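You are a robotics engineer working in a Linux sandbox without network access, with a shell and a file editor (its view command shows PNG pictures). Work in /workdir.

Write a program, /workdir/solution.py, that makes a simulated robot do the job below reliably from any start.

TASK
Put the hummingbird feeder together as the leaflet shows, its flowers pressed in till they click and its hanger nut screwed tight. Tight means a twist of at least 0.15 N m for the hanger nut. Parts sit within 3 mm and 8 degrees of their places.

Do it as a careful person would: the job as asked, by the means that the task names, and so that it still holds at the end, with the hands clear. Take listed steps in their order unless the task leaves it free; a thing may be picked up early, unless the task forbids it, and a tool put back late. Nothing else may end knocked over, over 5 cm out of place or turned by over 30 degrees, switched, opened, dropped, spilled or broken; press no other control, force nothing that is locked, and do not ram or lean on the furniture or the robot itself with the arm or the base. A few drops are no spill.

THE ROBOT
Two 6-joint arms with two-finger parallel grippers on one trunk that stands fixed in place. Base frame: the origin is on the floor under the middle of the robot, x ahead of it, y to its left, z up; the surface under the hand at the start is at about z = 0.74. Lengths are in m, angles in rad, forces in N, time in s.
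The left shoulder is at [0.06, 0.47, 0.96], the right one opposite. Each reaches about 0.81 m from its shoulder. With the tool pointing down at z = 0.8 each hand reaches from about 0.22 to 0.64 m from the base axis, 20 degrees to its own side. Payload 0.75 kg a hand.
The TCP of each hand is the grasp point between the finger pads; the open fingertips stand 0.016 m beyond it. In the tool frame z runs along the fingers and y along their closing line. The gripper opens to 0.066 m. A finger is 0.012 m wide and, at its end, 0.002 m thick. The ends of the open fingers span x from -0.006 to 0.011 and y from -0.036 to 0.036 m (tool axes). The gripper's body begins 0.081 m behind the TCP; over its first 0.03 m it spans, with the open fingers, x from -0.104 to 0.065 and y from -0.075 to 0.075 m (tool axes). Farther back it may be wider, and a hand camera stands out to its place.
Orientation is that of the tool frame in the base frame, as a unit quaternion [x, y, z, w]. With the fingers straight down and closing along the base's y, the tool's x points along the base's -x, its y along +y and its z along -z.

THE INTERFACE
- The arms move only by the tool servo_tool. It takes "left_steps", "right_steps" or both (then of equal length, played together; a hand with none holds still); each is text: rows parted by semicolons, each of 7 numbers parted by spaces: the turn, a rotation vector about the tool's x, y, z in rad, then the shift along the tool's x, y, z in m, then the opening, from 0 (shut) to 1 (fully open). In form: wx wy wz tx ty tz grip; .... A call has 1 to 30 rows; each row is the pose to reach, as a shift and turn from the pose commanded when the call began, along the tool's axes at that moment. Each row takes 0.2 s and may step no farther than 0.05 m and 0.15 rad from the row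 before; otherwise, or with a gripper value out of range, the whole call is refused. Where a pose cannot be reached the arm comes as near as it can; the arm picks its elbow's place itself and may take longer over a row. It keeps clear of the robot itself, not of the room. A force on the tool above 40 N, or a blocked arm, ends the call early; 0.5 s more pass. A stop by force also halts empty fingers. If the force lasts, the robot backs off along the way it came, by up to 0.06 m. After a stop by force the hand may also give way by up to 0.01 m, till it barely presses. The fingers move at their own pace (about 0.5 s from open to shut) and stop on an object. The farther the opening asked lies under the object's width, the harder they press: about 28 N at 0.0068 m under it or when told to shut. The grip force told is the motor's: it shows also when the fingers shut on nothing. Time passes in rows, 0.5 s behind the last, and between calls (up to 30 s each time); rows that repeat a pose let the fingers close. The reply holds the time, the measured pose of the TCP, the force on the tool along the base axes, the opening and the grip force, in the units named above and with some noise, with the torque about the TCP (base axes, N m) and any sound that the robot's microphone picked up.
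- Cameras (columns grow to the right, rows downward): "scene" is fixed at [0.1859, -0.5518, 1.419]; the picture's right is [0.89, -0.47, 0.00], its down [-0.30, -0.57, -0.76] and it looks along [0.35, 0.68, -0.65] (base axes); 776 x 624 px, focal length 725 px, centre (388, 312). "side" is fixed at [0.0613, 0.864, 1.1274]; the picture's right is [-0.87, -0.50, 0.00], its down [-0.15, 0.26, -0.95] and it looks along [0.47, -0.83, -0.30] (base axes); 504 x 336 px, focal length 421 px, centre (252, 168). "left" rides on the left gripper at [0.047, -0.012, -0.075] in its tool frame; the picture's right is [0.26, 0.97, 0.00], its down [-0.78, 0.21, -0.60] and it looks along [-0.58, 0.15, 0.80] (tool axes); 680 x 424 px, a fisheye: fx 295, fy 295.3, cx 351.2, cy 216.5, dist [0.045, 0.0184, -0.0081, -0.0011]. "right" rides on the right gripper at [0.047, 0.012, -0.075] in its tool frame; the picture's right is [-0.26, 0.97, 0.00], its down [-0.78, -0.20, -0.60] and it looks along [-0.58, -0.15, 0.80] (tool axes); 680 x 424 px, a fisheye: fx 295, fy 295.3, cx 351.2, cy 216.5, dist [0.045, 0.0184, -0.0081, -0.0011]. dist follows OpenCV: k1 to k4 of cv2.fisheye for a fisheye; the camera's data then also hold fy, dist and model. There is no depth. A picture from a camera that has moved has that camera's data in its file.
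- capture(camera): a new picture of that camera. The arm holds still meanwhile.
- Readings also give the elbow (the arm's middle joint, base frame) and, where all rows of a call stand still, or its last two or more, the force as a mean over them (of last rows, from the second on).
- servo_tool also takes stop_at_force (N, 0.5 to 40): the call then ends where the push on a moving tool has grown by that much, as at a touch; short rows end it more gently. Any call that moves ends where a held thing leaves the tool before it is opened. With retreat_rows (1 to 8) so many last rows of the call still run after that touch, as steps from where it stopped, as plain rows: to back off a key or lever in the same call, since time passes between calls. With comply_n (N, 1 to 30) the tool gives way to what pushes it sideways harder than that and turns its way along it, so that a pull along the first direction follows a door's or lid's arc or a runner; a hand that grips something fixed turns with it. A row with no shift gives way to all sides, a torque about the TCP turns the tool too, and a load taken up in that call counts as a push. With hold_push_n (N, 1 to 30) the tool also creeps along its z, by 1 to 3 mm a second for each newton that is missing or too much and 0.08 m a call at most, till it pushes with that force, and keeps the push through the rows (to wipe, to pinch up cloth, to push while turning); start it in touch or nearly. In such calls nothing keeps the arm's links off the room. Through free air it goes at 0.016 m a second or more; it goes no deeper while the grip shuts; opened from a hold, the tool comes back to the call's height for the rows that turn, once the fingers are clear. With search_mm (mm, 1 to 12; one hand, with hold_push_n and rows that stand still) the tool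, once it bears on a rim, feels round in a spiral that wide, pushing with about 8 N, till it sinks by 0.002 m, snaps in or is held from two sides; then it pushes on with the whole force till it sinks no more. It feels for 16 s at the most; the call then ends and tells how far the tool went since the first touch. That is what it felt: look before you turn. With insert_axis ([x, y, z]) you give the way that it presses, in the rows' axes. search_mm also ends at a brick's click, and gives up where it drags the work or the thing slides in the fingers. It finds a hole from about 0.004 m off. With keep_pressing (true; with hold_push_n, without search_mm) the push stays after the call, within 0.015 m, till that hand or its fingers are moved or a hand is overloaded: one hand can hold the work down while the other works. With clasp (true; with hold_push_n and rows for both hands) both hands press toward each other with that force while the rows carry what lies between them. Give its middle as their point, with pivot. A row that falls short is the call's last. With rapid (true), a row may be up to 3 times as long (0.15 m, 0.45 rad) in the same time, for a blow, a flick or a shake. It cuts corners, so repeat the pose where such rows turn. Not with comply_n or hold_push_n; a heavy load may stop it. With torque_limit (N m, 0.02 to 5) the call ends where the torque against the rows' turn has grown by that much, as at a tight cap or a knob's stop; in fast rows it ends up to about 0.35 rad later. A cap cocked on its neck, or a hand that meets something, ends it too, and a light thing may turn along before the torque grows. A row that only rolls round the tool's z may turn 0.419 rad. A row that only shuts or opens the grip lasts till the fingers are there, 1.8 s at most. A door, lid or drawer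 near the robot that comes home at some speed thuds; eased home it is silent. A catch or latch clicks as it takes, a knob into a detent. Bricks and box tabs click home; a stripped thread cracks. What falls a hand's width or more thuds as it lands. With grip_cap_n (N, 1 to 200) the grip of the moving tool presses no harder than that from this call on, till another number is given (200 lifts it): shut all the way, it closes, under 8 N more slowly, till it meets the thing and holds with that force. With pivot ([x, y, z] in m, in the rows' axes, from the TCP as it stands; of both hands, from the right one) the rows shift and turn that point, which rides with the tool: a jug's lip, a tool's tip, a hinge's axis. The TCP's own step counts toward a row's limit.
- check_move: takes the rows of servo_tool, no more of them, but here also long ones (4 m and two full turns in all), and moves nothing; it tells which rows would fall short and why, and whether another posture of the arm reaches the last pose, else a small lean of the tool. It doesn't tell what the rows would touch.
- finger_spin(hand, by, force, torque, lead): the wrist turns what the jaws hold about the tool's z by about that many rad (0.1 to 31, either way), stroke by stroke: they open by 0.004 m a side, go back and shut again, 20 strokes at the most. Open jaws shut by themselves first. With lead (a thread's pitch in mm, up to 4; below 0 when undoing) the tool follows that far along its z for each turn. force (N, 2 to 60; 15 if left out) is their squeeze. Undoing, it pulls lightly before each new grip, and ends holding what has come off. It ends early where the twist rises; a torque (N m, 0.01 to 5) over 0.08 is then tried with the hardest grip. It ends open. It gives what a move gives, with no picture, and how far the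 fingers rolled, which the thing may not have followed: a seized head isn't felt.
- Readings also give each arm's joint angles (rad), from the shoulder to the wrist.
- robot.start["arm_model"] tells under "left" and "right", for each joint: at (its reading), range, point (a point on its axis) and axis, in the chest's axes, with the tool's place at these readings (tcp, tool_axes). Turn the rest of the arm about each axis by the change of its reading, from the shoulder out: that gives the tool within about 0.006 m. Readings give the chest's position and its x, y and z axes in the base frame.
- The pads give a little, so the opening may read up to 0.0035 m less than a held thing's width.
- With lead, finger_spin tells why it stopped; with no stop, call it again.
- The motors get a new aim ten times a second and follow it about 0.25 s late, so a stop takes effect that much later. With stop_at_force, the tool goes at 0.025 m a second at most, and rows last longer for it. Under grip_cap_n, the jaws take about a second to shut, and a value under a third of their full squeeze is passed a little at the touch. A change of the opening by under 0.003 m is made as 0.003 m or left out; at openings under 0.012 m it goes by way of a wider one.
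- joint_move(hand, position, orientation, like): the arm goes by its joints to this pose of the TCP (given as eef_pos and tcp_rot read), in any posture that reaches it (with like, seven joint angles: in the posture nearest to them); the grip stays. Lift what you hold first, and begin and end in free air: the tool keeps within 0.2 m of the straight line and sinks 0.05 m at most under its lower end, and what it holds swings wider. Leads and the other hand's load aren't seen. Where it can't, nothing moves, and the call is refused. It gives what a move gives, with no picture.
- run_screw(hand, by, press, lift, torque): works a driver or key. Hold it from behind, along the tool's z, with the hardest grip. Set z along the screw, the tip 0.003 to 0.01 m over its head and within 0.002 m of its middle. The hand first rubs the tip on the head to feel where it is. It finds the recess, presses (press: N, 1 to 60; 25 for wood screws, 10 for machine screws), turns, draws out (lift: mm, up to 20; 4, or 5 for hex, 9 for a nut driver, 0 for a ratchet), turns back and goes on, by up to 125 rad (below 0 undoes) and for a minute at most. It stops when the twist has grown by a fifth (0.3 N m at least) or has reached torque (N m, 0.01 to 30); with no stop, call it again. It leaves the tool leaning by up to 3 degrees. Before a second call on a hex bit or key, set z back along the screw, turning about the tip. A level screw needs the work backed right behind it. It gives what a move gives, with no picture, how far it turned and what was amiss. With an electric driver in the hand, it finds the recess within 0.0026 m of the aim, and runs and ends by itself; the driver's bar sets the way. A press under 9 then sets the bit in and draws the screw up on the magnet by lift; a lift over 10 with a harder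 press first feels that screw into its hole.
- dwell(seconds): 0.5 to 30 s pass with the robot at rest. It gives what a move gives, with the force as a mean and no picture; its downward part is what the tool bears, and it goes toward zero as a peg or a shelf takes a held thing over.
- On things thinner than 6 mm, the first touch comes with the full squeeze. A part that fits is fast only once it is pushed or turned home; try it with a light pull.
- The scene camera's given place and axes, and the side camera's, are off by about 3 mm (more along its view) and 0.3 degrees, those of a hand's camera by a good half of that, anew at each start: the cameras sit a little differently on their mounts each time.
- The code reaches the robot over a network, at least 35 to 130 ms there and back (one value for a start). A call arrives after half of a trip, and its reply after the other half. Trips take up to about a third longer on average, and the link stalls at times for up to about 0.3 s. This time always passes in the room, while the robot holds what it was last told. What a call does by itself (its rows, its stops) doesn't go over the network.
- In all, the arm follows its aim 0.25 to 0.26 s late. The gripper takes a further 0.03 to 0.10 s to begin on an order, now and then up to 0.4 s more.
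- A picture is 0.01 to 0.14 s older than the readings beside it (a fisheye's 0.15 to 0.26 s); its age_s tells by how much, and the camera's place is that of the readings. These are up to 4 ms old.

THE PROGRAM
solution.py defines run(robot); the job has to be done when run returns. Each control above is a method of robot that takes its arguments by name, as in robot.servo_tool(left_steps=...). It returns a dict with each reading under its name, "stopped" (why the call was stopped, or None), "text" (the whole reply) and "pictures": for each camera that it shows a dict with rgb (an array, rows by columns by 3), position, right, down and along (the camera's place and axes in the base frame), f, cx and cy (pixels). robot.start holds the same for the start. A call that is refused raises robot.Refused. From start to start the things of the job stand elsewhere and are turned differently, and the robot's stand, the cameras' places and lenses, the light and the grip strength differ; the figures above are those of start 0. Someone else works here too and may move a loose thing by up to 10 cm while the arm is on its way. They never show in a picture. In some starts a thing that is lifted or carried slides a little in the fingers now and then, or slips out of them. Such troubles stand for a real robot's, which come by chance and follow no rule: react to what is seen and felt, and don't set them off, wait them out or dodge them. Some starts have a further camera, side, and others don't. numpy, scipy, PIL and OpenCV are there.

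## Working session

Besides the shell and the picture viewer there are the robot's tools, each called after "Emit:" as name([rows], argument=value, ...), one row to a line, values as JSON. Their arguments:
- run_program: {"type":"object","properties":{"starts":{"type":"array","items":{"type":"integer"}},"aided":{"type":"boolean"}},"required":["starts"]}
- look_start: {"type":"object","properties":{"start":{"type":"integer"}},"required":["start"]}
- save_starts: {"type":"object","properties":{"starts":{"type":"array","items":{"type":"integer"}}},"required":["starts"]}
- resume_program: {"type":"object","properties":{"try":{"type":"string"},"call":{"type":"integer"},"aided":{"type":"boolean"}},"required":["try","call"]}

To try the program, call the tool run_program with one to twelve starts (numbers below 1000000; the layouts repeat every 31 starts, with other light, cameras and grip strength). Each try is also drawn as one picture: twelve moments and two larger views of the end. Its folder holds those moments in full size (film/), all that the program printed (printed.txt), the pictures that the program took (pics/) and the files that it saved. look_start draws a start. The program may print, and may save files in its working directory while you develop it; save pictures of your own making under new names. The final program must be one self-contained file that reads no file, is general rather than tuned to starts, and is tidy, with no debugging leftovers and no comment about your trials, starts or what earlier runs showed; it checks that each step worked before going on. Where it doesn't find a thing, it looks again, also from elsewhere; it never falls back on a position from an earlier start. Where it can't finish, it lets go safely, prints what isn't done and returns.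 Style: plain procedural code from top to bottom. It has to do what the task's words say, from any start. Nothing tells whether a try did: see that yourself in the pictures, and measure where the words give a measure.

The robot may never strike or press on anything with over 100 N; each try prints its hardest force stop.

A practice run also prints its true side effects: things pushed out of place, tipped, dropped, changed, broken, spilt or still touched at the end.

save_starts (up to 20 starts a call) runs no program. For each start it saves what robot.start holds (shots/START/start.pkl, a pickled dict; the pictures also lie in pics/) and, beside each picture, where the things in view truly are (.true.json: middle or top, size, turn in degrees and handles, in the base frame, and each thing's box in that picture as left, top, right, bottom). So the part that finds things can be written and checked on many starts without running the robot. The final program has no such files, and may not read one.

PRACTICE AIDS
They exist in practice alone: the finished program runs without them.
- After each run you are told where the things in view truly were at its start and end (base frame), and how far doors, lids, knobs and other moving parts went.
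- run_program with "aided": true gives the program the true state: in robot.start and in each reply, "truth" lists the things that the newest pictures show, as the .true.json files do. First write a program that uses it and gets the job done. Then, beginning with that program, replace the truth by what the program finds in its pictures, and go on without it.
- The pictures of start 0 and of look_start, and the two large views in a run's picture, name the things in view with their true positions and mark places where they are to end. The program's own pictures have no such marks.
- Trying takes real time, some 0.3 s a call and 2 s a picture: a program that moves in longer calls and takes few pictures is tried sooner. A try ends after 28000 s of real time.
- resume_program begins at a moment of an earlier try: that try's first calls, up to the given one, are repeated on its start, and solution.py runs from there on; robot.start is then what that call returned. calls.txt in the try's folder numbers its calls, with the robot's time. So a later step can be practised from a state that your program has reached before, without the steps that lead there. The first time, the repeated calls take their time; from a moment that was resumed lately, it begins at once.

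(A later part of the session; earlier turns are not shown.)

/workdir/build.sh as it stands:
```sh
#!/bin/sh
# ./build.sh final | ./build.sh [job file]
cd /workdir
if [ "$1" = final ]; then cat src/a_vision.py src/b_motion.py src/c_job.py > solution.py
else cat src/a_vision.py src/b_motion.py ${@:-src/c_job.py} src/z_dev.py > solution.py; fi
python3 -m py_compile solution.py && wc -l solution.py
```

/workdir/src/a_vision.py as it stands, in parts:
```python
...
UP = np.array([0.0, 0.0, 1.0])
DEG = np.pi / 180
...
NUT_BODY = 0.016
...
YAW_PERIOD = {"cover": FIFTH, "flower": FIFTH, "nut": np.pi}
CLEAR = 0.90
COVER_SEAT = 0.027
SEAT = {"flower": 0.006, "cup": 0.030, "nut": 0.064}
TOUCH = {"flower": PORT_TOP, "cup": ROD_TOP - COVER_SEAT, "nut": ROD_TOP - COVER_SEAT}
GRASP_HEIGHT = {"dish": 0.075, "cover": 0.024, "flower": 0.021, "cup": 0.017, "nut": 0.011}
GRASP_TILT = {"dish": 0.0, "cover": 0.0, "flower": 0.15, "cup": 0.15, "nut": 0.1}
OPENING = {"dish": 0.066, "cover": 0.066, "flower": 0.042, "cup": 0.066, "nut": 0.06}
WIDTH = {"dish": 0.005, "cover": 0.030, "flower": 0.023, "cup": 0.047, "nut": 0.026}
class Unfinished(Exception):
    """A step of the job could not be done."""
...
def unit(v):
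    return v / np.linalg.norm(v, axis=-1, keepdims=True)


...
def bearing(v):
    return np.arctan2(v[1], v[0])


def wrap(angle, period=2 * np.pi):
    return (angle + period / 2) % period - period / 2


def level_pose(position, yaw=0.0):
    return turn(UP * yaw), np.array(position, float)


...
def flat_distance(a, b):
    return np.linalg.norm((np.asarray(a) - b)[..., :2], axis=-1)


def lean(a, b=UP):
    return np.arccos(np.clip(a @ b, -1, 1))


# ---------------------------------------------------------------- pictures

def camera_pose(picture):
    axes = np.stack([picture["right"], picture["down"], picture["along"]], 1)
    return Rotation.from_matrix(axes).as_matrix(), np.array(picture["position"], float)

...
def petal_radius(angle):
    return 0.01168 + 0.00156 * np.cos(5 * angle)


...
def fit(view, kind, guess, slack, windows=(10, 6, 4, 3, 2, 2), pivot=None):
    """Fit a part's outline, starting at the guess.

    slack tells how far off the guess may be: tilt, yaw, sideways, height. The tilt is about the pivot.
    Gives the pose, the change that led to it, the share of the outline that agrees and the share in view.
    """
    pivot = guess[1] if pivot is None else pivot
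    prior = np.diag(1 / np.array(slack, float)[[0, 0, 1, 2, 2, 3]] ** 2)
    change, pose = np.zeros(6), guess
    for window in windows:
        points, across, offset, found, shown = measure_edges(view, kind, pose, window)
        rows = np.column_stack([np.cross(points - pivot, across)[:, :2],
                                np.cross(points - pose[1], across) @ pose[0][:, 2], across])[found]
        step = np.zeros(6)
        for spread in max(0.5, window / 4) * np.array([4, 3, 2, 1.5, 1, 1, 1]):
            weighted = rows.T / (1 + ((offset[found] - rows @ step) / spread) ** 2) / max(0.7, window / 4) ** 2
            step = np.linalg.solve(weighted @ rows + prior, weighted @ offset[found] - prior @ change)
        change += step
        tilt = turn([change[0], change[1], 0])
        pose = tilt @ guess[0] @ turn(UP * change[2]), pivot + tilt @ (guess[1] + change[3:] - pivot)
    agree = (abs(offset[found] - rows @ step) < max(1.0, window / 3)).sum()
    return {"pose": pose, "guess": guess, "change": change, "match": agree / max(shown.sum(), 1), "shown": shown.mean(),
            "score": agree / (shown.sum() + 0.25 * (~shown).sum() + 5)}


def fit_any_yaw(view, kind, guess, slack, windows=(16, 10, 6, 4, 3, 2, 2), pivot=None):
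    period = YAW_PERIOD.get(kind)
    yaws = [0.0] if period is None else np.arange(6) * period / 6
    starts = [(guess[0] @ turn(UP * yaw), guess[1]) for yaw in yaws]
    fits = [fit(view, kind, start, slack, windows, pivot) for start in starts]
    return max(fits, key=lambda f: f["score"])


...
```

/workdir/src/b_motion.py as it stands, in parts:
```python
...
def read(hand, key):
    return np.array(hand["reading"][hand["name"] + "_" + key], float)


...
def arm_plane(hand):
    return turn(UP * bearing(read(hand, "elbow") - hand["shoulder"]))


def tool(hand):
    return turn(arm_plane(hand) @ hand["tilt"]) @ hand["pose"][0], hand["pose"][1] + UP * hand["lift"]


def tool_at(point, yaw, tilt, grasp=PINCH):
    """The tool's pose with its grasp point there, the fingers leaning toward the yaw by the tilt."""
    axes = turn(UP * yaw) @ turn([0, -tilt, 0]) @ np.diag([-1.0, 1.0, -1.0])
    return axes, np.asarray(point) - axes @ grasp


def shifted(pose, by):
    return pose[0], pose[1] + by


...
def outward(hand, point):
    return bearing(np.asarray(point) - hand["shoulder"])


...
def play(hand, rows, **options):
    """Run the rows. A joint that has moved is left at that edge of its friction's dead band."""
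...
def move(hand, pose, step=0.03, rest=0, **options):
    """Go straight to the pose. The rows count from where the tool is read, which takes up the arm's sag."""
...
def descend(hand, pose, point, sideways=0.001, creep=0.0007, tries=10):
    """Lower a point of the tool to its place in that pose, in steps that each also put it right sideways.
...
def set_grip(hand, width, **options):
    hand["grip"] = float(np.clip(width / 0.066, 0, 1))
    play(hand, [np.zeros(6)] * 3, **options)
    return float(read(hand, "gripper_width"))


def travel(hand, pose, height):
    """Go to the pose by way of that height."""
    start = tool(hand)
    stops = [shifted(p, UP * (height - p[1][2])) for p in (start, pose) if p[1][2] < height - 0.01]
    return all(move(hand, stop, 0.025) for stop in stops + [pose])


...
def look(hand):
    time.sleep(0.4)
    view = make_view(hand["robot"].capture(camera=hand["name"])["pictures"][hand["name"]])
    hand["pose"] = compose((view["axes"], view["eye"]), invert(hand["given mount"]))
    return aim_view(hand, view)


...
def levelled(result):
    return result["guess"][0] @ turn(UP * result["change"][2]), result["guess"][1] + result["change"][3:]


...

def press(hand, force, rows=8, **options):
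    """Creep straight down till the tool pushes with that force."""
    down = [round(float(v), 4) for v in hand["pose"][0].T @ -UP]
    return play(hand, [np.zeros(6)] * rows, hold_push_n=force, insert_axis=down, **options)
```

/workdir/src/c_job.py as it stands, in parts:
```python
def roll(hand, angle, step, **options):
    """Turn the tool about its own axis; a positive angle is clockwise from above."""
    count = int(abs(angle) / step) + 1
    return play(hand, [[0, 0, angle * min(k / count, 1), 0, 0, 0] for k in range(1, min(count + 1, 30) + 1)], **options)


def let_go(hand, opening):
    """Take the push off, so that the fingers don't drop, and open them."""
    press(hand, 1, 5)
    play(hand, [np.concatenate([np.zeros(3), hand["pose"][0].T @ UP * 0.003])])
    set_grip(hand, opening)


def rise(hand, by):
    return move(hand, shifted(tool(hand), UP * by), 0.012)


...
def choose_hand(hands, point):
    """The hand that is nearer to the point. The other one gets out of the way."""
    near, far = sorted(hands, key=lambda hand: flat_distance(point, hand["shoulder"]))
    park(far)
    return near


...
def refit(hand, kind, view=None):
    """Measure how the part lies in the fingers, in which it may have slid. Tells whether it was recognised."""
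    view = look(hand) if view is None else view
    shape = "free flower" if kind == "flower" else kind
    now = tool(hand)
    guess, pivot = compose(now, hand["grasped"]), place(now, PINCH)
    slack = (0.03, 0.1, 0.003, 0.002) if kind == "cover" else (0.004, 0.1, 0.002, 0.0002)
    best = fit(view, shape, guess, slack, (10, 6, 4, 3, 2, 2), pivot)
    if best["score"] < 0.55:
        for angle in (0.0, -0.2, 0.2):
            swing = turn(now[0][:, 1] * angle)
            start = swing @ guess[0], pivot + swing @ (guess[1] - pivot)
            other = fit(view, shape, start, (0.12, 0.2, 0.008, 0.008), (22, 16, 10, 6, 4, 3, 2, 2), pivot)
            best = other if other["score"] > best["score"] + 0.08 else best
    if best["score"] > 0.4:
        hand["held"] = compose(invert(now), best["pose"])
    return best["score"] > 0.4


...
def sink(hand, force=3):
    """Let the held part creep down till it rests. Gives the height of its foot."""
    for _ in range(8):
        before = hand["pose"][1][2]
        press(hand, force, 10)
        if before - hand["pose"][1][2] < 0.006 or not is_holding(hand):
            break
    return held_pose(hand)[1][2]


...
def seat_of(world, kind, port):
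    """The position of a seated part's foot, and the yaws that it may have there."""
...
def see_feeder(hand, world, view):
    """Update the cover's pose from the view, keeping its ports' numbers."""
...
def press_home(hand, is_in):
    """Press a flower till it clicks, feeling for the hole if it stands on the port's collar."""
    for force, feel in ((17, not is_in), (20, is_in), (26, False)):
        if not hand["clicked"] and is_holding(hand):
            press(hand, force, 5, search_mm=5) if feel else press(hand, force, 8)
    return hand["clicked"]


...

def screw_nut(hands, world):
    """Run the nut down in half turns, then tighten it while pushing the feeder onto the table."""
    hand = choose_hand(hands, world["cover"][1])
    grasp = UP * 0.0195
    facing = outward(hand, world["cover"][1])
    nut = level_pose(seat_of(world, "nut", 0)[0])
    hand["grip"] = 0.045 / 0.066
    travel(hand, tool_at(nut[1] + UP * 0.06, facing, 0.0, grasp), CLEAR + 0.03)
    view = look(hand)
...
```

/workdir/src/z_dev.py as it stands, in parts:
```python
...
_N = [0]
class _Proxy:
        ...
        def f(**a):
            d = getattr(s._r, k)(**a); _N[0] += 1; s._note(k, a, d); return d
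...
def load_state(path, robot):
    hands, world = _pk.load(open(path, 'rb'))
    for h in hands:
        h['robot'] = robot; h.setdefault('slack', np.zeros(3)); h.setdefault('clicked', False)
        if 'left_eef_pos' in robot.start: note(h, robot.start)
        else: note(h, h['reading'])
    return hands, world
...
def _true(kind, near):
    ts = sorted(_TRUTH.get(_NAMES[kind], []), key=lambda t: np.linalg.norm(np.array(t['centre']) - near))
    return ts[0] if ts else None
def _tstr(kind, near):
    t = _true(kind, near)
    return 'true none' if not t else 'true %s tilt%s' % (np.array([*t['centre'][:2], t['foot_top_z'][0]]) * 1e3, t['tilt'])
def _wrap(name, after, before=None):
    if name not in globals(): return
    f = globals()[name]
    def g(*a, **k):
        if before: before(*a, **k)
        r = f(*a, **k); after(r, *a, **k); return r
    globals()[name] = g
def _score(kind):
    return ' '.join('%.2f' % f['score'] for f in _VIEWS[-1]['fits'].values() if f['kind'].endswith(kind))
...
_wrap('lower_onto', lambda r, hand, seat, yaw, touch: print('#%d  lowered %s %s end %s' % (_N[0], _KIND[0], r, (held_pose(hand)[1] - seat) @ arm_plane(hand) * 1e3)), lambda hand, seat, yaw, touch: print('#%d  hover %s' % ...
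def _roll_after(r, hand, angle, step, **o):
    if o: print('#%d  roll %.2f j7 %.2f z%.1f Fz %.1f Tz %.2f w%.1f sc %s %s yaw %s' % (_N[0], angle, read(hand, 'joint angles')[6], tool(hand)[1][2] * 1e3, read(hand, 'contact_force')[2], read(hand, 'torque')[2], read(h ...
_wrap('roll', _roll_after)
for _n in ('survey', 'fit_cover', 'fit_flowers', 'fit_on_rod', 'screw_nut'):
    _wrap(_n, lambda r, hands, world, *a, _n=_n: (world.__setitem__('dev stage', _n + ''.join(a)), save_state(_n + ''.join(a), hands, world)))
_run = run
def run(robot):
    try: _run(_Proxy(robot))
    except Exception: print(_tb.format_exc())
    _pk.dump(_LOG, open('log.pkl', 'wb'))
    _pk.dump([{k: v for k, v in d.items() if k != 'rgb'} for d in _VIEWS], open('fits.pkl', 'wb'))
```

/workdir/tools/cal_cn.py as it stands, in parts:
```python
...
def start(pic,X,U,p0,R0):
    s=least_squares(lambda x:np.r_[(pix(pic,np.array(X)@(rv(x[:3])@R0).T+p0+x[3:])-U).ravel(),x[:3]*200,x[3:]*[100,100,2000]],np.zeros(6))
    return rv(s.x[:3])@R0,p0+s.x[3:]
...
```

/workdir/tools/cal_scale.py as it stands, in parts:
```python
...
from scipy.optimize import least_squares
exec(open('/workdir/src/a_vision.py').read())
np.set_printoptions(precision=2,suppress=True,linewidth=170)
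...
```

```bash
cd /workdir
python3 - <<'EOF'
p='/workdir/src/a_vision.py'; s=open(p).read()
s=s.replace("return 0.01168 + 0.00156 * np.cos(5 * angle)","return 0.01192 + 0.00159 * np.cos(5 * angle)")
s=s.replace("0.0085","0.00865")
s=s.replace('''def lean(a, b=UP):
    return np.arccos(np.clip(a @ b, -1, 1))
''','''def lean(a, b=UP):
    return np.arccos(np.clip(a @ b, -1, 1))


def crossing(eyes, points):
    """Where the lines of sight from the eyes through the points meet."""
    across = [np.eye(3) - np.outer(sight, sight) for sight in unit(np.array(points) - eyes)]
    return np.linalg.solve(sum(across), sum(a @ eye for a, eye in zip(across, eyes)))
''')
open(p,'w').write(s)

p='/workdir/src/b_motion.py'; s=open(p).read()
i=s.index('def press(hand')
s=s[:i]+'''def creep_axis(hand, inward):
    return [round(float(v), 4) for v in hand["pose"][0].T @ unit(-UP - inward * arm_plane(hand)[:, 0])]


def press(hand, force, rows=8, inward=0.45, **options):
    """Creep down till the tool pushes with that force. The soft arm pushes straight down if it aims a little inward."""
    return play(hand, [np.zeros(6)] * rows, hold_push_n=force, insert_axis=creep_axis(hand, inward), **options)
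'''
open(p,'w').write(s)

p='/workdir/src/c_job.py'; s=open(p).read()
s=s.replace('''    press(hand, 1, 5)
    play(hand, [np.concatenate([np.zeros(3), hand["pose"][0].T @ UP * 0.003])])
    set_grip(hand, opening)''','''    press(hand, 1, 6)
    play(hand, [[0, 0, 0, *np.array(creep_axis(hand, 0.45)) * -0.004]])
    set_grip(hand, opening)''')
s=s.replace("press(hand, force, 10)\n        if before","press(hand, force, 10, 0.0)\n        if before")
s=s.replace("press(hand, force, 5, search_mm=5) if","press(hand, force, 5, 0.0, search_mm=5) if")
s=s.replace('''            best = other if other["score"] > best["score"] + 0.08 else best
''','''            slid = np.linalg.norm(other["pose"][1] - guess[1]) > 0.004 or best["score"] < 0.4
            best = other if slid and other["score"] > best["score"] + 0.08 else best
''')
i=s.index('def screw_nut'); j=s.index('def run(robot)')
s=s[:i]+'''def turn_to(hand, facing, angle):
    """Roll the tool till its yaw lies that far from the facing."""
    roll(hand, wrap(bearing(-tool(hand)[0][:, 0]) - facing - angle / 2) - angle / 2, 0.35)


def measure_nut(hand, nut, facing):
    """The nut's pose from two views half a turn apart, which ends with the wrist wound back. None if it isn't seen."""
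    eyes, shoulders = [], []
    for angle in (-np.pi / 2, np.pi / 2):
        if abs(wrap(bearing(-tool(hand)[0][:, 0]) - facing - angle)) > 0.7:
            turn_to(hand, facing, angle)
        view = look(hand)
        result = fit_any_yaw(view, "nut", nut, (0.001, 0.3, 0.004, 0.002), (14, 10, 6, 4, 3, 2, 2))
        if result["score"] < 0.33:
            return None
        nut = levelled(result)
        eyes.append(view["eye"])
        shoulders.append(nut[1] + UP * NUT_BODY)
    return nut[0], crossing(eyes, shoulders) - UP * NUT_BODY


def screw_nut(hands, world):
    """Run the nut down by its ring in half turns, then tighten it. The push keeps the dish from turning along."""
    hand = choose_hand(hands, world["cover"][1])
    facing = outward(hand, world["cover"][1])
    tips, turned, nut = UP * 0.016, 0.0, None
    for _ in range(30):
        if nut is None:
            hand["grip"] = OPENING["ring"] / 0.066
            travel(hand, tool_at(seat_of(world, "nut", 0)[0] + UP * 0.075, facing, 0.0, tips), CLEAR + 0.03)
            see_feeder(hand, world, look(hand))
            nut = level_pose(seat_of(world, "nut", 0)[0])
            move(hand, tool_at(nut[1] + UP * 0.055, facing, 0.0, tips), 0.01)
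        nut = measure_nut(hand, nut, facing)
        if nut is None:
            continue
        angle = wrap(bearing(nut[0][:, 0]) - facing - 0.6, np.pi) + 0.6
        goal = tool_at(nut[1] + UP * GRASP_HEIGHT["ring"], facing + angle, 0.0, tips)
        turn_to(hand, facing, angle)
        error = tool(hand)[1] - goal[1]
        if error[2] < 0.006 and (error[2] < -0.0015 or flat_distance(error, 0.0) > 0.0015):
            move(hand, shifted(goal, UP * 0.012), 0.01)
        descend(hand, goal, tips)
        set_grip(hand, 0.0)
        push = 6 if turned < 2 * np.pi else 12
        press(hand, push, 5)
        before = read(hand, "joint angles")[6]
        resists = roll(hand, angle + np.pi / 2, 0.25, hold_push_n=push, torque_limit=0.1)["stopped"]
        turned += read(hand, "joint angles")[6] - before
        tight = False
        if resists and turned > 6 * np.pi:
            press(hand, 25)
            tight = "torque" in (roll(hand, 0.85, 0.03, hold_push_n=25, torque_limit=TWIST)["stopped"] or "")
        let_go(hand, OPENING["ring"])
        if tight:
            rise(hand, 0.06)
            return
    raise Unfinished("the nut is not tight")


'''+s[j:]
open(p,'w').write(s)
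p='/workdir/src/a_vision.py'; s=open(p).read()
s=s.replace('"cup": 0.017, "nut": 0.011}','"cup": 0.017, "nut": 0.011, "ring": 0.030}')
s=s.replace('"cup": 0.066, "nut": 0.06}','"cup": 0.066, "nut": 0.06, "ring": 0.042}')
s=s.replace("CLEAR = 0.90\n","CLEAR = 0.90\nTWIST = 0.24\n")
open(p,'w').write(s)
p='/workdir/src/z_dev.py'; s=open(p).read()
i=s.index('def _roll_after'); j=s.index("for _n in ('survey'")
s=s[:i]+'''def _yaws():
    y = [(_true(k, 0) or {}).get('yaw', np.nan) for k in ('nut', 'dish')]
    return 'rel %.0f dish %.0f' % (wrap(y[0] - y[1], 360), y[1])
def _roll_after(r, hand, angle, step, **o):
    if o: print('#%d   roll %.2f j7 %.2f z%.1f Fz %.1f Tz %.2f w%.1f' % (_N[0], angle, read(hand, 'joint angles')[6], tool(hand)[1][2] * 1e3, read(hand, 'contact_force')[2], read(hand, 'torque')[2], read(hand, 'gripper_width') * 1e3))
_wrap('roll', _roll_after)
_wrap('measure_nut', lambda r, hand, nut, facing: print('#%d  nut %s sc %s %s %s' % (_N[0], None if r is None else '%s yaw %.0f/%s' % (r[1] * 1e3, bearing(r[0][:, 0]) / DEG % 180, (_true('nut', 0) or {}).get('yaw', 0) % 180), _score('nut'), _tstr('nut', nut[1]), _yaws())))
'''+s[j:]
open(p,'w').write(s)
EOF
cat > exp/r_screw.py <<'EOF'


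def run(robot):
    hands, world = load_state('/workdir/runs/022_start0/fit_on_rodnut.pkl', robot)
    screw_nut(hands, world)
    look(hands[1]); print(_yaws())
EOF
./build.sh src/c_job.py exp/r_screw.py
```

```text
1202 solution.py
```

Emit:
resume_program(try="022_start0", call=317, aided=true)

```text
start 0: the program ran to its end; ended at 731 s after 202 calls; force stops 0; side effects: none; picture: runs/027_start0/film.png
truly, at the start (base frame, m): feeder dish middle [0.535, 0.095, 0.789], turned -121.0 degrees; feeder cover middle [0.42, 0.371, 0.755], turned -109.0 degrees; ant moat cup middle [0.571, -0.108, 0.754], turned -122.0 degrees; flower port middle [0.483, -0.061, 0.761], turned -92.0 degrees; flower port middle [0.481, -0.108, 0.761], turned -92.0 degrees; flower port middle [0.479, -0.155, 0.761], turned -92.0 degrees; flower port middle [0.477, -0.202, 0.761], turned -92.0 degrees; flower port middle [0.475, -0.249, 0.761], turned -92.0 degrees; hanger nut middle [0.583, -0.219, 0.766], turned -119.0 degrees; flower holder middle [0.479, -0.155, 0.749], turned -92.0 degrees
truly, at the end (base frame, m): feeder dish middle [0.299, -0.019, 0.789], turned -105.0 degrees; feeder cover middle [0.299, -0.02, 0.782], turned -161.0 degrees; ant moat cup middle [0.299, -0.02, 0.811], turned -116.0 degrees; flower port middle [0.342, 0.013, 0.784], turned -90.0 degrees; flower port middle [0.281, 0.031, 0.784], turned -86.0 degrees; flower port middle [0.343, -0.051, 0.784], turned -88.0 degrees; flower port middle [0.245, -0.021, 0.784], turned -94.0 degrees; flower port middle [0.283, -0.072, 0.784], turned -92.0 degrees; hanger nut middle [0.299, -0.019, 0.852], turned -147.0 degrees; flower holder middle [0.476, -0.162, 0.749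], turned -92.0 degrees
#8  nut [304.4  -8.5 829.8] yaw 153/59.0 sc 0.64 true [304.  -4. 831.] tilt0 rel -20 dish -101
#16   roll 3.17 j7 1.56 z869.8 Fz 11.3 Tz 0.11 w27.3
#22  nut [304.  -10.8 830.6] yaw 59/58.0 sc 0.52 true [303.  -6. 831.] tilt0 rel 159 dish -101
#32   roll 1.51 j7 1.55 z875.2 Fz 11.7 Tz 0.13 w2.7
#38  nut [304.  -10.6 829.6] yaw 156/153.0 sc 0.70 true [303.  -6. 831.] tilt0 rel 74 dish -101
#46   roll 3.22 j7 1.57 z873.0 Fz 9.1 Tz 0.12 w3.1
#52  nut [302.2 -15.5 829.4] yaw 153/150.0 sc 0.59 true [301. -11. 830.] tilt0 rel -109 dish -101
#62   roll 3.16 j7 1.54 z872.2 Fz 13.8 Tz 0.12 w3.1
#68  nut [302.4 -15.6 829. ] yaw 152/151.0 sc 0.59 true [301. -11. 830.] tilt0 rel 72 dish -101
#76   roll 3.15 j7 1.55 z871.0 Fz 12.3 Tz 0.12 w3.1
#82  nut [300.8 -18.8 828.4] yaw 152/150.0 sc 0.69 true [300. -14. 829.] tilt0 rel -110 dish -100
#90   roll 3.15 j7 1.55 z873.6 Fz 14.6 Tz 0.15 w3.1
#96  nut [300.1 -20.  827.9] yaw 153/151.0 sc 0.69 true [299. -16. 829.] tilt0 rel 71 dish -100
#105   roll 3.17 j7 1.55 z871.7 Fz 16.1 Tz 0.16 w3.1
#111  nut [299.3 -21.4 827.4] yaw 153/152.0 sc 0.68 true [298. -17. 828.] tilt0 rel -108 dish -100
#120   roll 3.16 j7 1.55 z872.1 Fz 14.1 Tz 0.13 w3.1
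#126  nut [299.3 -21.9 826.7] yaw 153/152.0 sc 0.66 true [298. -18. 828.] tilt0 rel 72 dish -100
#136   roll 3.16 j7 1.55 z870.8 Fz 12.6 Tz 0.13 w3.1
#142  nut [298.6 -23.  826.3] yaw 154/152.0 sc 0.60 true [298. -18. 827.] tilt0 rel -108 dish -100
#149   roll 3.17 j7 1.55 z871.5 Fz 15.9 Tz 0.13 w3.1
#155  nut [298.3 -23.4 825.9] yaw 154/154.0 sc 0.73 true [297. -19. 827.] tilt0 rel 74 dish -100
#165   roll 3.18 j7 1.55 z869.9 Fz 14.2 Tz 0.12 w3.1
#171  nut [297.4 -25.  825.4] yaw 153/151.0 sc 0.67 true [296. -21. 826.] tilt0 rel -109 dish -100
#180   roll 3.16 j7 1.55 z870.0 Fz 15.3 Tz 0.12 w3.1
#186  nut [297.7 -25.7 825. ] yaw 155/153.0 sc 0.69 true [297. -21. 826.] tilt0 rel 73 dish -100
   [195 servo_tool] stopped in row 9 (right hand): the torque grew by the amount asked; the commanded pose is now the measured one
#195   roll 3.19 j7 0.39 z871.6 Fz 0.3 Tz -0.07 w2.7
   [197 servo_tool] stopped in row 6 (right hand): the torque grew by the amount asked; the commanded pose is now the measured one
#197   roll 0.85 j7 0.50 z867.5 Fz 0.2 Tz -0.05 w3.1
== state screw_nut at call 201
rel -42 dish -105
```

```bash
cd /workdir && cat runs/027_start0/printed.txt | cut -c1-220 | head -14
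```

```text
#8  nut [304.4  -8.5 829.8] yaw 153/59.0 sc 0.64 true [304.  -4. 831.] tilt0 rel -20 dish -101
#16   roll 3.17 j7 1.56 z869.8 Fz 11.3 Tz 0.11 w27.3
#22  nut [304.  -10.8 830.6] yaw 59/58.0 sc 0.52 true [303.  -6. 831.] tilt0 rel 159 dish -101
#32   roll 1.51 j7 1.55 z875.2 Fz 11.7 Tz 0.13 w2.7
#38  nut [304.  -10.6 829.6] yaw 156/153.0 sc 0.70 true [303.  -6. 831.] tilt0 rel 74 dish -101
#46   roll 3.22 j7 1.57 z873.0 Fz 9.1 Tz 0.12 w3.1
#52  nut [302.2 -15.5 829.4] yaw 153/150.0 sc 0.59 true [301. -11. 830.] tilt0 rel -109 dish -101
#62   roll 3.16 j7 1.54 z872.2 Fz 13.8 Tz 0.12 w3.1
#68  nut [302.4 -15.6 829. ] yaw 152/151.0 sc 0.59 true [301. -11. 830.] tilt0 rel 72 dish -101
#76   roll 3.15 j7 1.55 z871.0 Fz 12.3 Tz 0.12 w3.1
#82  nut [300.8 -18.8 828.4] yaw 152/150.0 sc 0.69 true [300. -14. 829.] tilt0 rel -110 dish -100
#90   roll 3.15 j7 1.55 z873.6 Fz 14.6 Tz 0.15 w3.1
#96  nut [300.1 -20.  827.9] yaw 153/151.0 sc 0.69 true [299. -16. 829.] tilt0 rel 71 dish -100
#105   roll 3.17 j7 1.55 z871.7 Fz 16.1 Tz 0.16 w3.1
```

```bash
cd /workdir && python3 tools/ov.py 027 view/g.png 2 2.0 180,130,520,400 6 8 20 22
```

```text
(no output)
```

View /workdir/view/g.png

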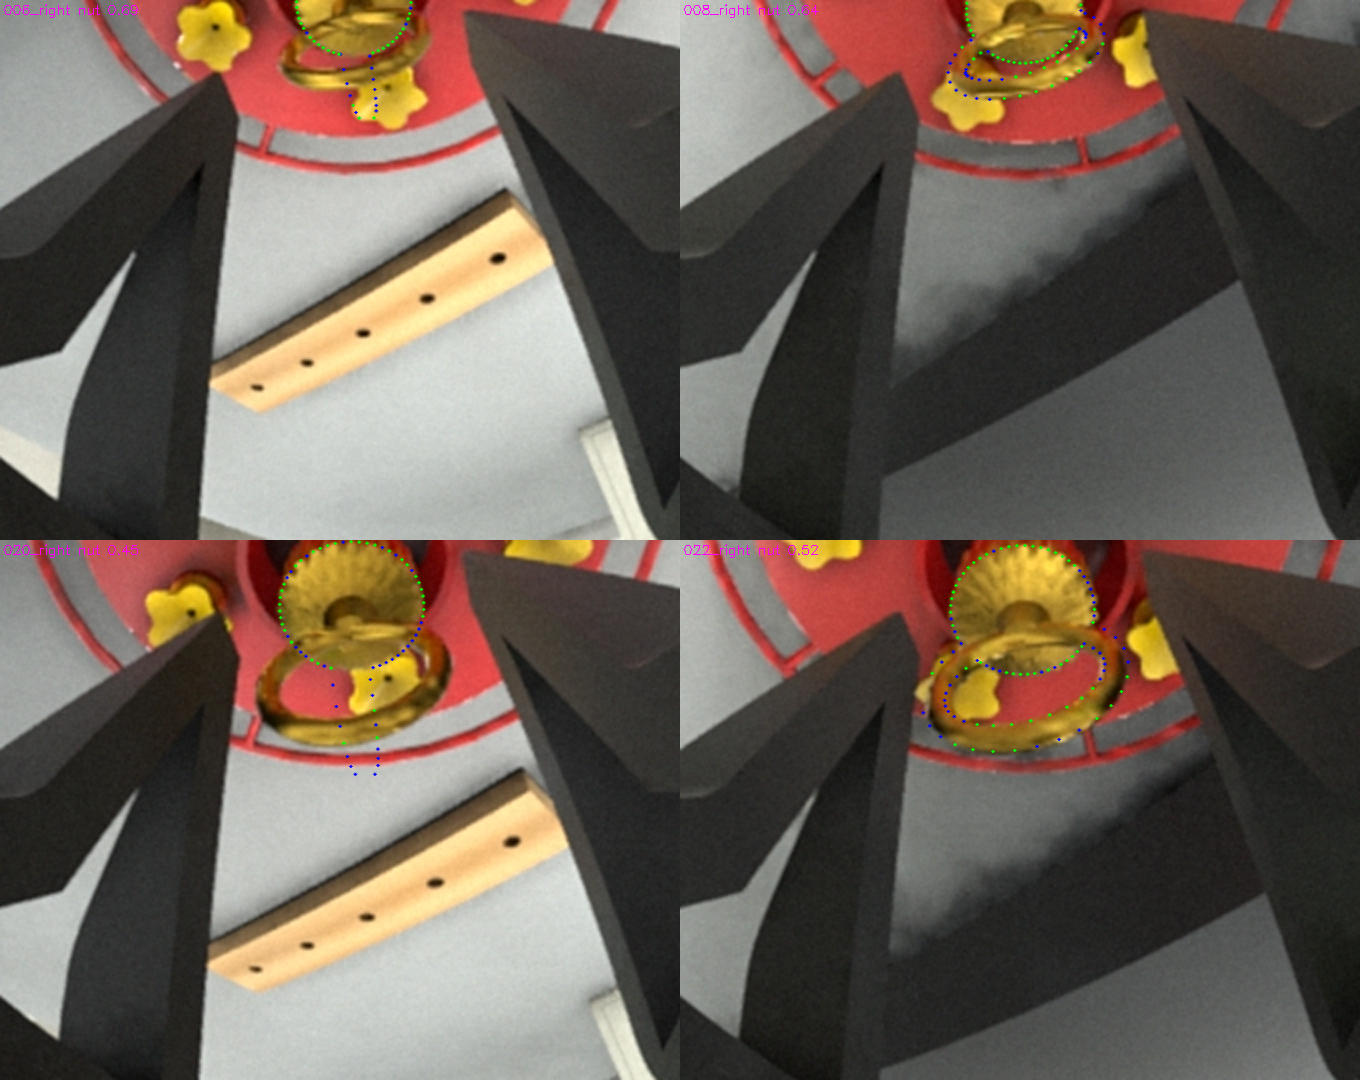

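```bash
cd /workdir && python3 - <<'EOF'
p='/workdir/src/a_vision.py'; s=open(p).read()
s=s.replace('''    return {"pose": pose, "guess": guess, "change": change, "match": agree / max(shown.sum(), 1), "shown": shown.mean(),
            "score": agree / (shown.sum() + 0.25 * (~shown).sum() + 5)}''','''    return {"pose": pose, "guess": guess, "change": change, "shown": shown.mean(), "votes": agree - 0.3 * shown.sum(),
            "score": agree / (shown.sum() + 0.25 * (~shown).sum() + 5)}''')
s=s.replace('''    return max(fits, key=lambda f: f["score"])''','''    return max(fits, key=lambda result: result["votes"])''')
s=s.replace("TWIST = 0.24","TWIST = 0.27")
open(p,'w').write(s)
p='/workdir/src/z_dev.py'; s=open(p).read()
s=s.replace("Tz %.2f w%.1f' % (","Tz %.2f w%.1f g%.0f' % (").replace("read(hand, 'torque')[2], read(hand, 'gripper_width') * 1e3))","read(hand, 'torque')[2], read(hand, 'gripper_width') * 1e3, read(hand, 'gripper_force')))")
s=s.replace("    try: _run(_Proxy(robot))\n","    try:\n        p = _Proxy(robot); _run(p)\n        if robot.start.get('truth'): p.capture(camera='scene'); print('END', _yaws())\n")
open(p,'w').write(s)
EOF
grep -n '"match"' src/*.py; ./build.sh
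```

```text
1198 solution.py
```

Emit:
run_program(starts=[1,2,3,4], aided=true)

```text
start 1: the program ran to its end; ended at 389 s after 199 calls; force stops 0; side effects: hb flower is still touched; picture: runs/028_start1/film.png
truly, at the start (base frame, m): feeder dish middle [0.468, 0.126, 0.789], turned -110.0 degrees; feeder cover middle [0.567, 0.369, 0.755], turned -90.0 degrees; ant moat cup middle [0.635, -0.069, 0.754], turned -54.0 degrees; flower port middle [0.334, -0.092, 0.761], turned -63.0 degrees; flower port middle [0.355, -0.134, 0.761], turned -63.0 degrees; flower port middle [0.376, -0.176, 0.761], turned -63.0 degrees; flower port middle [0.397, -0.218, 0.761], turned -63.0 degrees; flower port middle [0.418, -0.26, 0.761], turned -63.0 degrees; hanger nut middle [0.596, -0.224, 0.766], turned -60.0 degrees; flower holder middle [0.376, -0.176, 0.749], turned -63.0 degrees
truly, at the end (base frame, m): feeder dish middle [0.274, 0.029, 0.789], turned -155.0 degrees; feeder cover middle [0.275, 0.028, 0.782], turned -166.0 degrees; ant moat cup middle [0.635, -0.069, 0.754], turned -54.0 degrees; flower port middle [0.321, 0.057, 0.784], turned -20.0 degrees; flower port middle [0.274, -0.423, 0.991], turned -46.0 degrees; flower port middle [0.397, -0.22, 0.761], turned -63.0 degrees; flower port middle [0.419, -0.261, 0.761], turned -63.0 degrees; hanger nut middle [0.596, -0.224, 0.766], turned -60.0 degrees; flower holder middle [0.376, -0.178, 0.749], turned -63.0 degrees
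, 0.0036, -0.0078] | heard: snap | stopped in row 5 (right hand): it sank and bears again, or is held from two sides; the commanded pose is now the measured one
#139 locate flower right [ 376.  -178.7  745.2] sc 0.04 0.91 true [ 376. -178.  749.] tilt0
#149  reach flower tilt 15 [3.5 1.4 6.9] sc 0.66 0.09
#152  refit flower w20.2 True d[-1.9  3.5 -4.3] rot[-9.9 -8.2 -0.3] sc 0.60 / cover 
#155  refit flower w19.8 True d[-1.5  3.7 -4.9] rot[-10.6  -8.   -1.1] sc 0.61 / cover 0.63
#157  refit flower w19.8 True d[-1.3  3.7 -5.6] rot[-10.5  -8.2  -0.9] sc 0.61 / cover 0.63
#157  hover est [ 2.1 -1.2 34.2] tilt 0.6 true [ 2.4  0.4 32. ] tilt 4 ERR flower [-0.3 -1.6  2.2]
#163  lowered flower False end [ 4.5 -0.6  8.6]
   [164 servo_tool] the right tool went since the first touch: [-0.0009, 0.0006, -0.0041]
#168  refit flower w19.8 True d[-0.6  2.2 -6.2] rot[-4.3 -7.5  0.6] sc 0.57 / cover 0.60
#168  hover est [-1.6 -1.9  4.2] tilt 4.2 true [-0.7  1.5  2. ] tilt 2 ERR flower [-0.9 -3.4  2.2]
#169  lowered flower True end [-12.2  -4.6   4.2]
   [171 servo_tool] the right tool went since the first touch: [0.0014, -0.0051, -0.0003]
#174  refit flower w19.8 True d[-1.4  3.5 -5.8] rot[-8.4 -8.1  1. ] sc 0.63 / cover 0.56
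#174  hover est [-4.9 -0.1  2.8] tilt 5.9 true [0.4 0.8 0. ] tilt 4 ERR flower [-5.3 -0.9  2.8]
#175  lowered flower True end [-6.8  3.9  2.8]
   [177 servo_tool] the right tool went since the first touch: [0.0015, -0.0052, -0.0004]
#180  refit flower w19.8 True d[-1.3  3.5 -5.5] rot[-9.5 -7.7 -0. ] sc 0.64 / cover 0.53
#180  hover est [ 0.2 -1.   3.2] tilt 3.4 true [-0.   1.3  2. ] tilt 1 ERR flower [ 0.2 -2.4  1.2]
#181  lowered flower True end [1.1 0.4 3.4]
   [183 servo_tool] the right tool went since the first touch: [0.0011, -0.0051, -0.0003]
#186  refit flower w19.8 True d[-1.3  3.1 -5.7] rot[-8.4 -7.9 -0.6] sc 0.60 / cover 0.53
#186  hover est [-2.7 -2.6  3.6] tilt 1.9 true [-0.3  1.5  2. ] tilt 2 ERR flower [-2.4 -4.   1.6]
#187  lowered flower True end [-1.1 -2.3  3.9]
   [189 servo_tool] the right tool went since the first touch: [-0.0001, -0.0034, -0.0001]
#192  refit flower w19.8 True d[-0.9  2.8 -6. ] rot[-6.4 -7.1  1.2] sc 0.55 / cover 0.54
#192  hover est [-1.3  1.9  3.9] tilt 2.5 true [-0.   1.6  2. ] tilt 1 ERR flower [-1.3  0.4  1.9]
#193  lowered flower True end [0.4 2.2 4. ]
   [195 servo_tool] the right tool went since the first touch: [-0.0012, -0.0057, 0.0001]
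Not done: a flower would not go into its port
END rel 95 dish -155

start 2: the program ran to its end; ended at 138 s after 94 calls; force stops 0; side effects: hb flower is still touched; picture: runs/028_start2/film.png
truly, at the start (base frame, m): feeder dish middle [0.492, 0.105, 0.789], turned -61.0 degrees; feeder cover middle [0.45, 0.359, 0.755], turned -101.0 degrees; ant moat cup middle [0.626, -0.114, 0.754], turned -112.0 degrees; flower port middle [0.327, -0.088, 0.761], turned -61.0 degrees; flower port middle [0.35, -0.129, 0.761], turned -61.0 degrees; flower port middle [0.373, -0.17, 0.761], turned -61.0 degrees; flower port middle [0.396, -0.211, 0.761], turned -61.0 degrees; flower port middle [0.419, -0.252, 0.761], turned -61.0 degrees; hanger nut middle [0.489, -0.12, 0.766], turned -61.0 degrees; flower holder middle [0.373, -0.17, 0.749], turned -61.0 degrees
truly, at the end (base frame, m): feeder dish middle [0.302, 0.055, 0.789], turned -71.0 degrees; feeder cover middle [0.301, 0.056, 0.782], turned -143.0 degrees; ant moat cup middle [0.626, -0.114, 0.754], turned -112.0 degrees; flower port middle [0.282, -0.416, 0.99], turned -54.0 degrees; flower port middle [0.35, -0.128, 0.761], turned -61.0 degrees; flower port middle [0.373, -0.169, 0.761], turned -61.0 degrees; flower port middle [0.396, -0.21, 0.761], turned -61.0 degrees; flower port middle [0.419, -0.252, 0.761], turned -61.0 degrees; hanger nut middle [0.489, -0.12, 0.766], turned -61.0 degrees; flower holder middle [0.373, -0.169, 0.749], turned -61.0 degrees
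#8 locate holder right [ 372.8 -179.5  737.3] sc 0.93 true [ 373. -170.  740.] tilt0
== state survey at call 8
#11 locate dish left [492.2 104.  740. ] sc 0.70 true [492. 105. 740.] tilt0
#19  reach dish tilt 5 [ 1.4 -1.5  8. ] sc 0.74
#22  refit dish w4.8 True d[-0.4  0.3 -0.8] rot[-0.1  0.1  0. ] sc 0.50 / cover 
#36 locate dish left [300.2  54.4 740. ] sc 0.70 true [301.  56. 740.] tilt0
#42 locate cover left [451.  358.2 740. ] sc 0.89 true [450. 359. 740.] tilt0
#51  reach cover tilt 0 [2.  0.1 7.8] sc 0.77
#54  refit cover w29.6 True d[-0.5  0.2 -0.4] rot[ 0.2 -0.7  0.3] sc 0.75 / cover 0.75
#60  refit cover w29.6 True d[-0.5  0.  -0.4] rot[ 0.1 -0.6  0.3] sc 0.71 / cover 0.71
#60  hover est [  2.6   4.9 108.4] tilt 1.8 true [  2.5   4.3 104. ] tilt 2 ERR cover [0.1 0.5 4.4]
#68  lowered cover True end [ 1.3  0.7 -0.2]
== state fit_cover at call 72
#76 locate flower right [327.8 -98.6 753.5] sc 0.88 true [327. -88. 749.] tilt0
#86  reach flower tilt 25 [4.  2.  7.2] sc 0.61 0.26
#89  refit flower w21.5 True d[-1.   2.1 -1.2] rot[-6.6 -2.4 -0.5] sc 0.57 / cover 
Not done: a flower would not go into its port
END rel 10 dish -71

start 3: the program ran to its end; ended at 835 s after 564 calls; force stops 0; side effects: none; picture: runs/028_start3/film.png
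truly, at the start (base frame, m): feeder dish middle [0.526, 0.071, 0.789], turned -108.0 degrees; feeder cover middle [0.56, 0.303, 0.755], turned -92.0 degrees; ant moat cup middle [0.565, -0.151, 0.754], turned -101.0 degrees; flower port middle [0.478, -0.103, 0.761], turned -88.0 degrees; flower port middle [0.48, -0.15, 0.761], turned -88.0 degrees; flower port middle [0.481, -0.197, 0.761], turned -88.0 degrees; flower port middle [0.483, -0.244, 0.761], turned -88.0 degrees; flower port middle [0.484, -0.291, 0.761], turned -88.0 degrees; hanger nut middle [0.609, -0.22, 0.766], turned -90.0 degrees; flower holder middle [0.481, -0.197, 0.749], turned -88.0 degrees
truly, at the end (base frame, m): feeder dish middle [0.313, -0.01, 0.789], turned -98.0 degrees; feeder cover middle [0.313, -0.009, 0.782], turned -143.0 degrees; ant moat cup middle [0.313, -0.009, 0.811], turned -80.0 degrees; flower port middle [0.344, 0.035, 0.784], turned -74.0 degrees; flower port middle [0.365, -0.025, 0.784], turned -68.0 degrees; flower port middle [0.28, 0.034, 0.784], turned -70.0 degrees; flower port middle [0.314, -0.063, 0.784], turned -71.0 degrees; flower port middle [0.262, -0.027, 0.784], turned -72.0 degrees; hanger nut middle [0.313, -0.01, 0.852], turned -150.0 degrees; flower holder middle [0.477, -0.201, 0.749], turned -88.0 degrees
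RR nut [ 0.2 -0.8 -0.2]
#354  lowered nut True end [ 2.1 -0.3  0.2]
== state fit_on_rodnut at call 358
#366  nut [304.   -4.  829.6] yaw 62/61.0 sc 0.68 true [309. -11. 831.] tilt0 rel -30 dish -89
#374   roll 1.56 j7 1.54 z874.7 Fz 10.5 Tz 0.15 w2.9 g29
#380  nut [305.3  -3.3 830.3] yaw 145/155.0 sc 0.61 true [310. -10. 831.] tilt0 rel -117 dish -88
#389   roll 3.01 j7 1.53 z874.5 Fz 8.7 Tz 0.15 w3.1 g29
#395  nut [305.7  -5.  829.7] yaw 154/156.0 sc 0.64 true [311. -11. 831.] tilt0 rel 68 dish -92
#403   roll 3.18 j7 1.54 z875.8 Fz 8.9 Tz 0.17 w3.1 g29
#409  nut [305.4  -6.  829.8] yaw 156/157.0 sc 0.63 true [310. -12. 830.] tilt0 rel -110 dish -93
#417   roll 3.20 j7 1.54 z875.7 Fz 15.3 Tz 0.16 w2.9 g29
#423  nut [305.2  -6.2 829.2] yaw 146/157.0 sc 0.54 true [310. -13. 830.] tilt0 rel 70 dish -93
#432   roll 3.04 j7 1.53 z876.0 Fz 13.0 Tz 0.19 w0.1 g28
#438  nut [305.2  -6.1 828.1] yaw 153/154.0 sc 0.71 true [310. -12. 829.] tilt0 rel -113 dish -93
#448   roll 3.16 j7 1.54 z872.8 Fz 12.3 Tz 0.12 w3.1 g29
#454  nut [305.5  -5.4 827.9] yaw 128/155.0 sc 0.64 true [310. -12. 829.] tilt0 rel 68 dish -93
#463   roll 2.71 j7 1.54 z872.3 Fz 12.1 Tz 0.17 w3.1 g29
#469  nut [307.1  -4.9 827.6] yaw 155/156.0 sc 0.66 true [312. -11. 828.] tilt0 rel -107 dish -97
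#478   roll 3.18 j7 1.53 z873.9 Fz 14.9 Tz 0.18 w2.9 g29
#484  nut [307.4  -5.  827.6] yaw 155/155.0 sc 0.63 true [312. -11. 828.] tilt0 rel 72 dish -97
#493   roll 3.19 j7 1.54 z871.1 Fz 14.2 Tz 0.20 w3.1 g29
#499  nut [307.3  -4.6 826.5] yaw 153/155.0 sc 0.66 true [312. -11. 827.] tilt0 rel -108 dish -97
#508   roll 3.16 j7 1.53 z870.1 Fz 16.5 Tz 0.16 w3.1 g29
#514  nut [307.   -4.5 826.3] yaw 153/154.0 sc 0.66 true [312. -11. 827.] tilt0 rel 71 dish -97
#523   roll 3.16 j7 1.54 z872.5 Fz 14.2 Tz 0.15 w2.9 g29
#529  nut [307.3  -4.6 825.3] yaw 154/155.0 sc 0.69 true [312. -11. 826.] tilt0 rel -108 dish -97
#538   roll 3.17 j7 1.54 z869.1 Fz 12.5 Tz 0.12 w3.1 g29
#544  nut [307.9  -3.  824.7] yaw 154/155.0 sc 0.65 true [313.  -9. 826.] tilt0 rel 73 dish -98
   [556 servo_tool] stopped in row 10 (right hand): the torque grew by the amount asked; the commanded pose is now the measured one
#556   roll 3.16 j7 0.52 z869.2 Fz 0.1 Tz -0.12 w3.1 g29
   [558 servo_tool] stopped in row 5 (right hand): the torque grew by the amount asked; the commanded pose is now the measured one
#558   roll 0.85 j7 0.59 z869.5 Fz 0.2 Tz 0.01 w3.2 g29
== state screw_nut at call 562
The feeder is put together.
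END rel -52 dish -98

start 4: the program ran to its end; ended at 198 s after 136 calls; force stops 0; side effects: hb flower is still touched; picture: runs/028_start4/film.png
truly, at the start (base frame, m): feeder dish middle [0.539, 0.089, 0.789], turned -106.0 degrees; feeder cover middle [0.45, 0.352, 0.755], turned -119.0 degrees; ant moat cup middle [0.462, -0.105, 0.754], turned -111.0 degrees; flower port middle [0.369, 0.0, 0.761], turned -96.0 degrees; flower port middle [0.364, -0.046, 0.761], turned -96.0 degrees; flower port middle [0.36, -0.093, 0.761], turned -96.0 degrees; flower port middle [0.355, -0.14, 0.761], turned -96.0 degrees; flower port middle [0.35, -0.187, 0.761], turned -96.0 degrees; hanger nut middle [0.669, -0.201, 0.766], turned -114.0 degrees; flower holder middle [0.36, -0.093, 0.749], turned -96.0 degrees
truly, at the end (base frame, m): feeder dish middle [0.294, 0.141, 0.789], turned -87.0 degrees; feeder cover middle [0.293, 0.141, 0.782], turned -152.0 degrees; ant moat cup middle [0.462, -0.105, 0.754], turned -111.0 degrees; flower port middle [0.331, 0.181, 0.784], turned -78.0 degrees; flower port middle [0.362, -0.045, 0.761], turned -95.0 degrees; flower port middle [0.276, -0.422, 0.98], turned -94.0 degrees; flower port middle [0.354, -0.139, 0.761], turned -95.0 degrees; flower port middle [0.349, -0.186, 0.761], turned -95.0 degrees; hanger nut middle [0.669, -0.201, 0.766], turned -114.0 degrees; flower holder middle [0.358, -0.092, 0.749], turned -95.0 degrees
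#11 locate holder right [357.  -90.  740.4] sc 0.62 true [360. -93. 740.] tilt0
== state survey at call 11
#14 locate dish left [541.5  97.6 740. ] sc 0.70 true [539.  89. 740.] tilt0
#25  reach dish tilt 15 [-1.5 -1.2  4.3] sc 0.71
#28  refit dish w4.6 True d[ 1.   0.4 -0.1] rot[-0.1  0.2  0. ] sc 0.47 / cover 
#43 locate dish left [299.5 148.  740. ] sc 0.86 true [297. 142. 740.] tilt0
#49 locate cover left [450.4 355.8 740. ] sc 0.92 true [450. 352. 740.] tilt0
#58  reach cover tilt 0 [ 2.9 -1.   8.2] sc 0.79
#61  refit cover w28.6 True d[-0.1  0.2  0. ] rot[-0.  -0.3 -0.4] sc 0.68 / cover 0.68
#67  refit cover w28.6 True d[-0.2  0.2  0. ] rot[ 0.  -0.3 -0.5] sc 0.72 / cover 0.72
#67  hover est [  2.5   2.6 111.8] tilt 2.4 true [  3.2   2.5 107. ] tilt 2 ERR cover [-0.7  0.   4.8]
#76  lowered cover True end [ 1.4 -0.6  0. ]
== state fit_cover at call 80
#83 locate flower left [371.7   6.  744. ] sc 0.84 true [369.   0. 749.] tilt0
#92  reach flower tilt 8 [2.7 0.8 7.2] sc 0.65 0.16
#95  refit flower w21.3 True d[-1.1  0.3  0. ] rot[0.2 0.1 0.8] sc 0.65 / cover 
#98  refit flower w21.3 True d[-1.   0.4  0. ] rot[0.1 0.1 0.1] sc 0.58 / cover 0.72
#100  refit flower w21.3 True d[-1.   0.3 -0. ] rot[0.1 0.1 0.8] sc 0.60 / cover 0.62
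#100  hover est [-0.2  0.3 31.2] tilt 0.5 true [-1.2 -0.4 31. ] tilt 2 ERR flower [1.  0.7 0.2]
#108  lowered flower True end [ 1.   0.4 -0.6]
   [109 servo_tool] heard: snap
#119 locate flower right [353.  -95.6 753.5] sc 0.88 true [358. -92. 749.] tilt0
#128  reach flower tilt 40 [3.1 1.1 7.1] sc 0.49 0.18
#131  refit flower w22.9 True d[ 0.4 -2.2  2.7] rot[10.3 -0.6  4.5] sc 0.63 / cover 
Not done: a flower would not go into its port
END rel -27 dish -87
```

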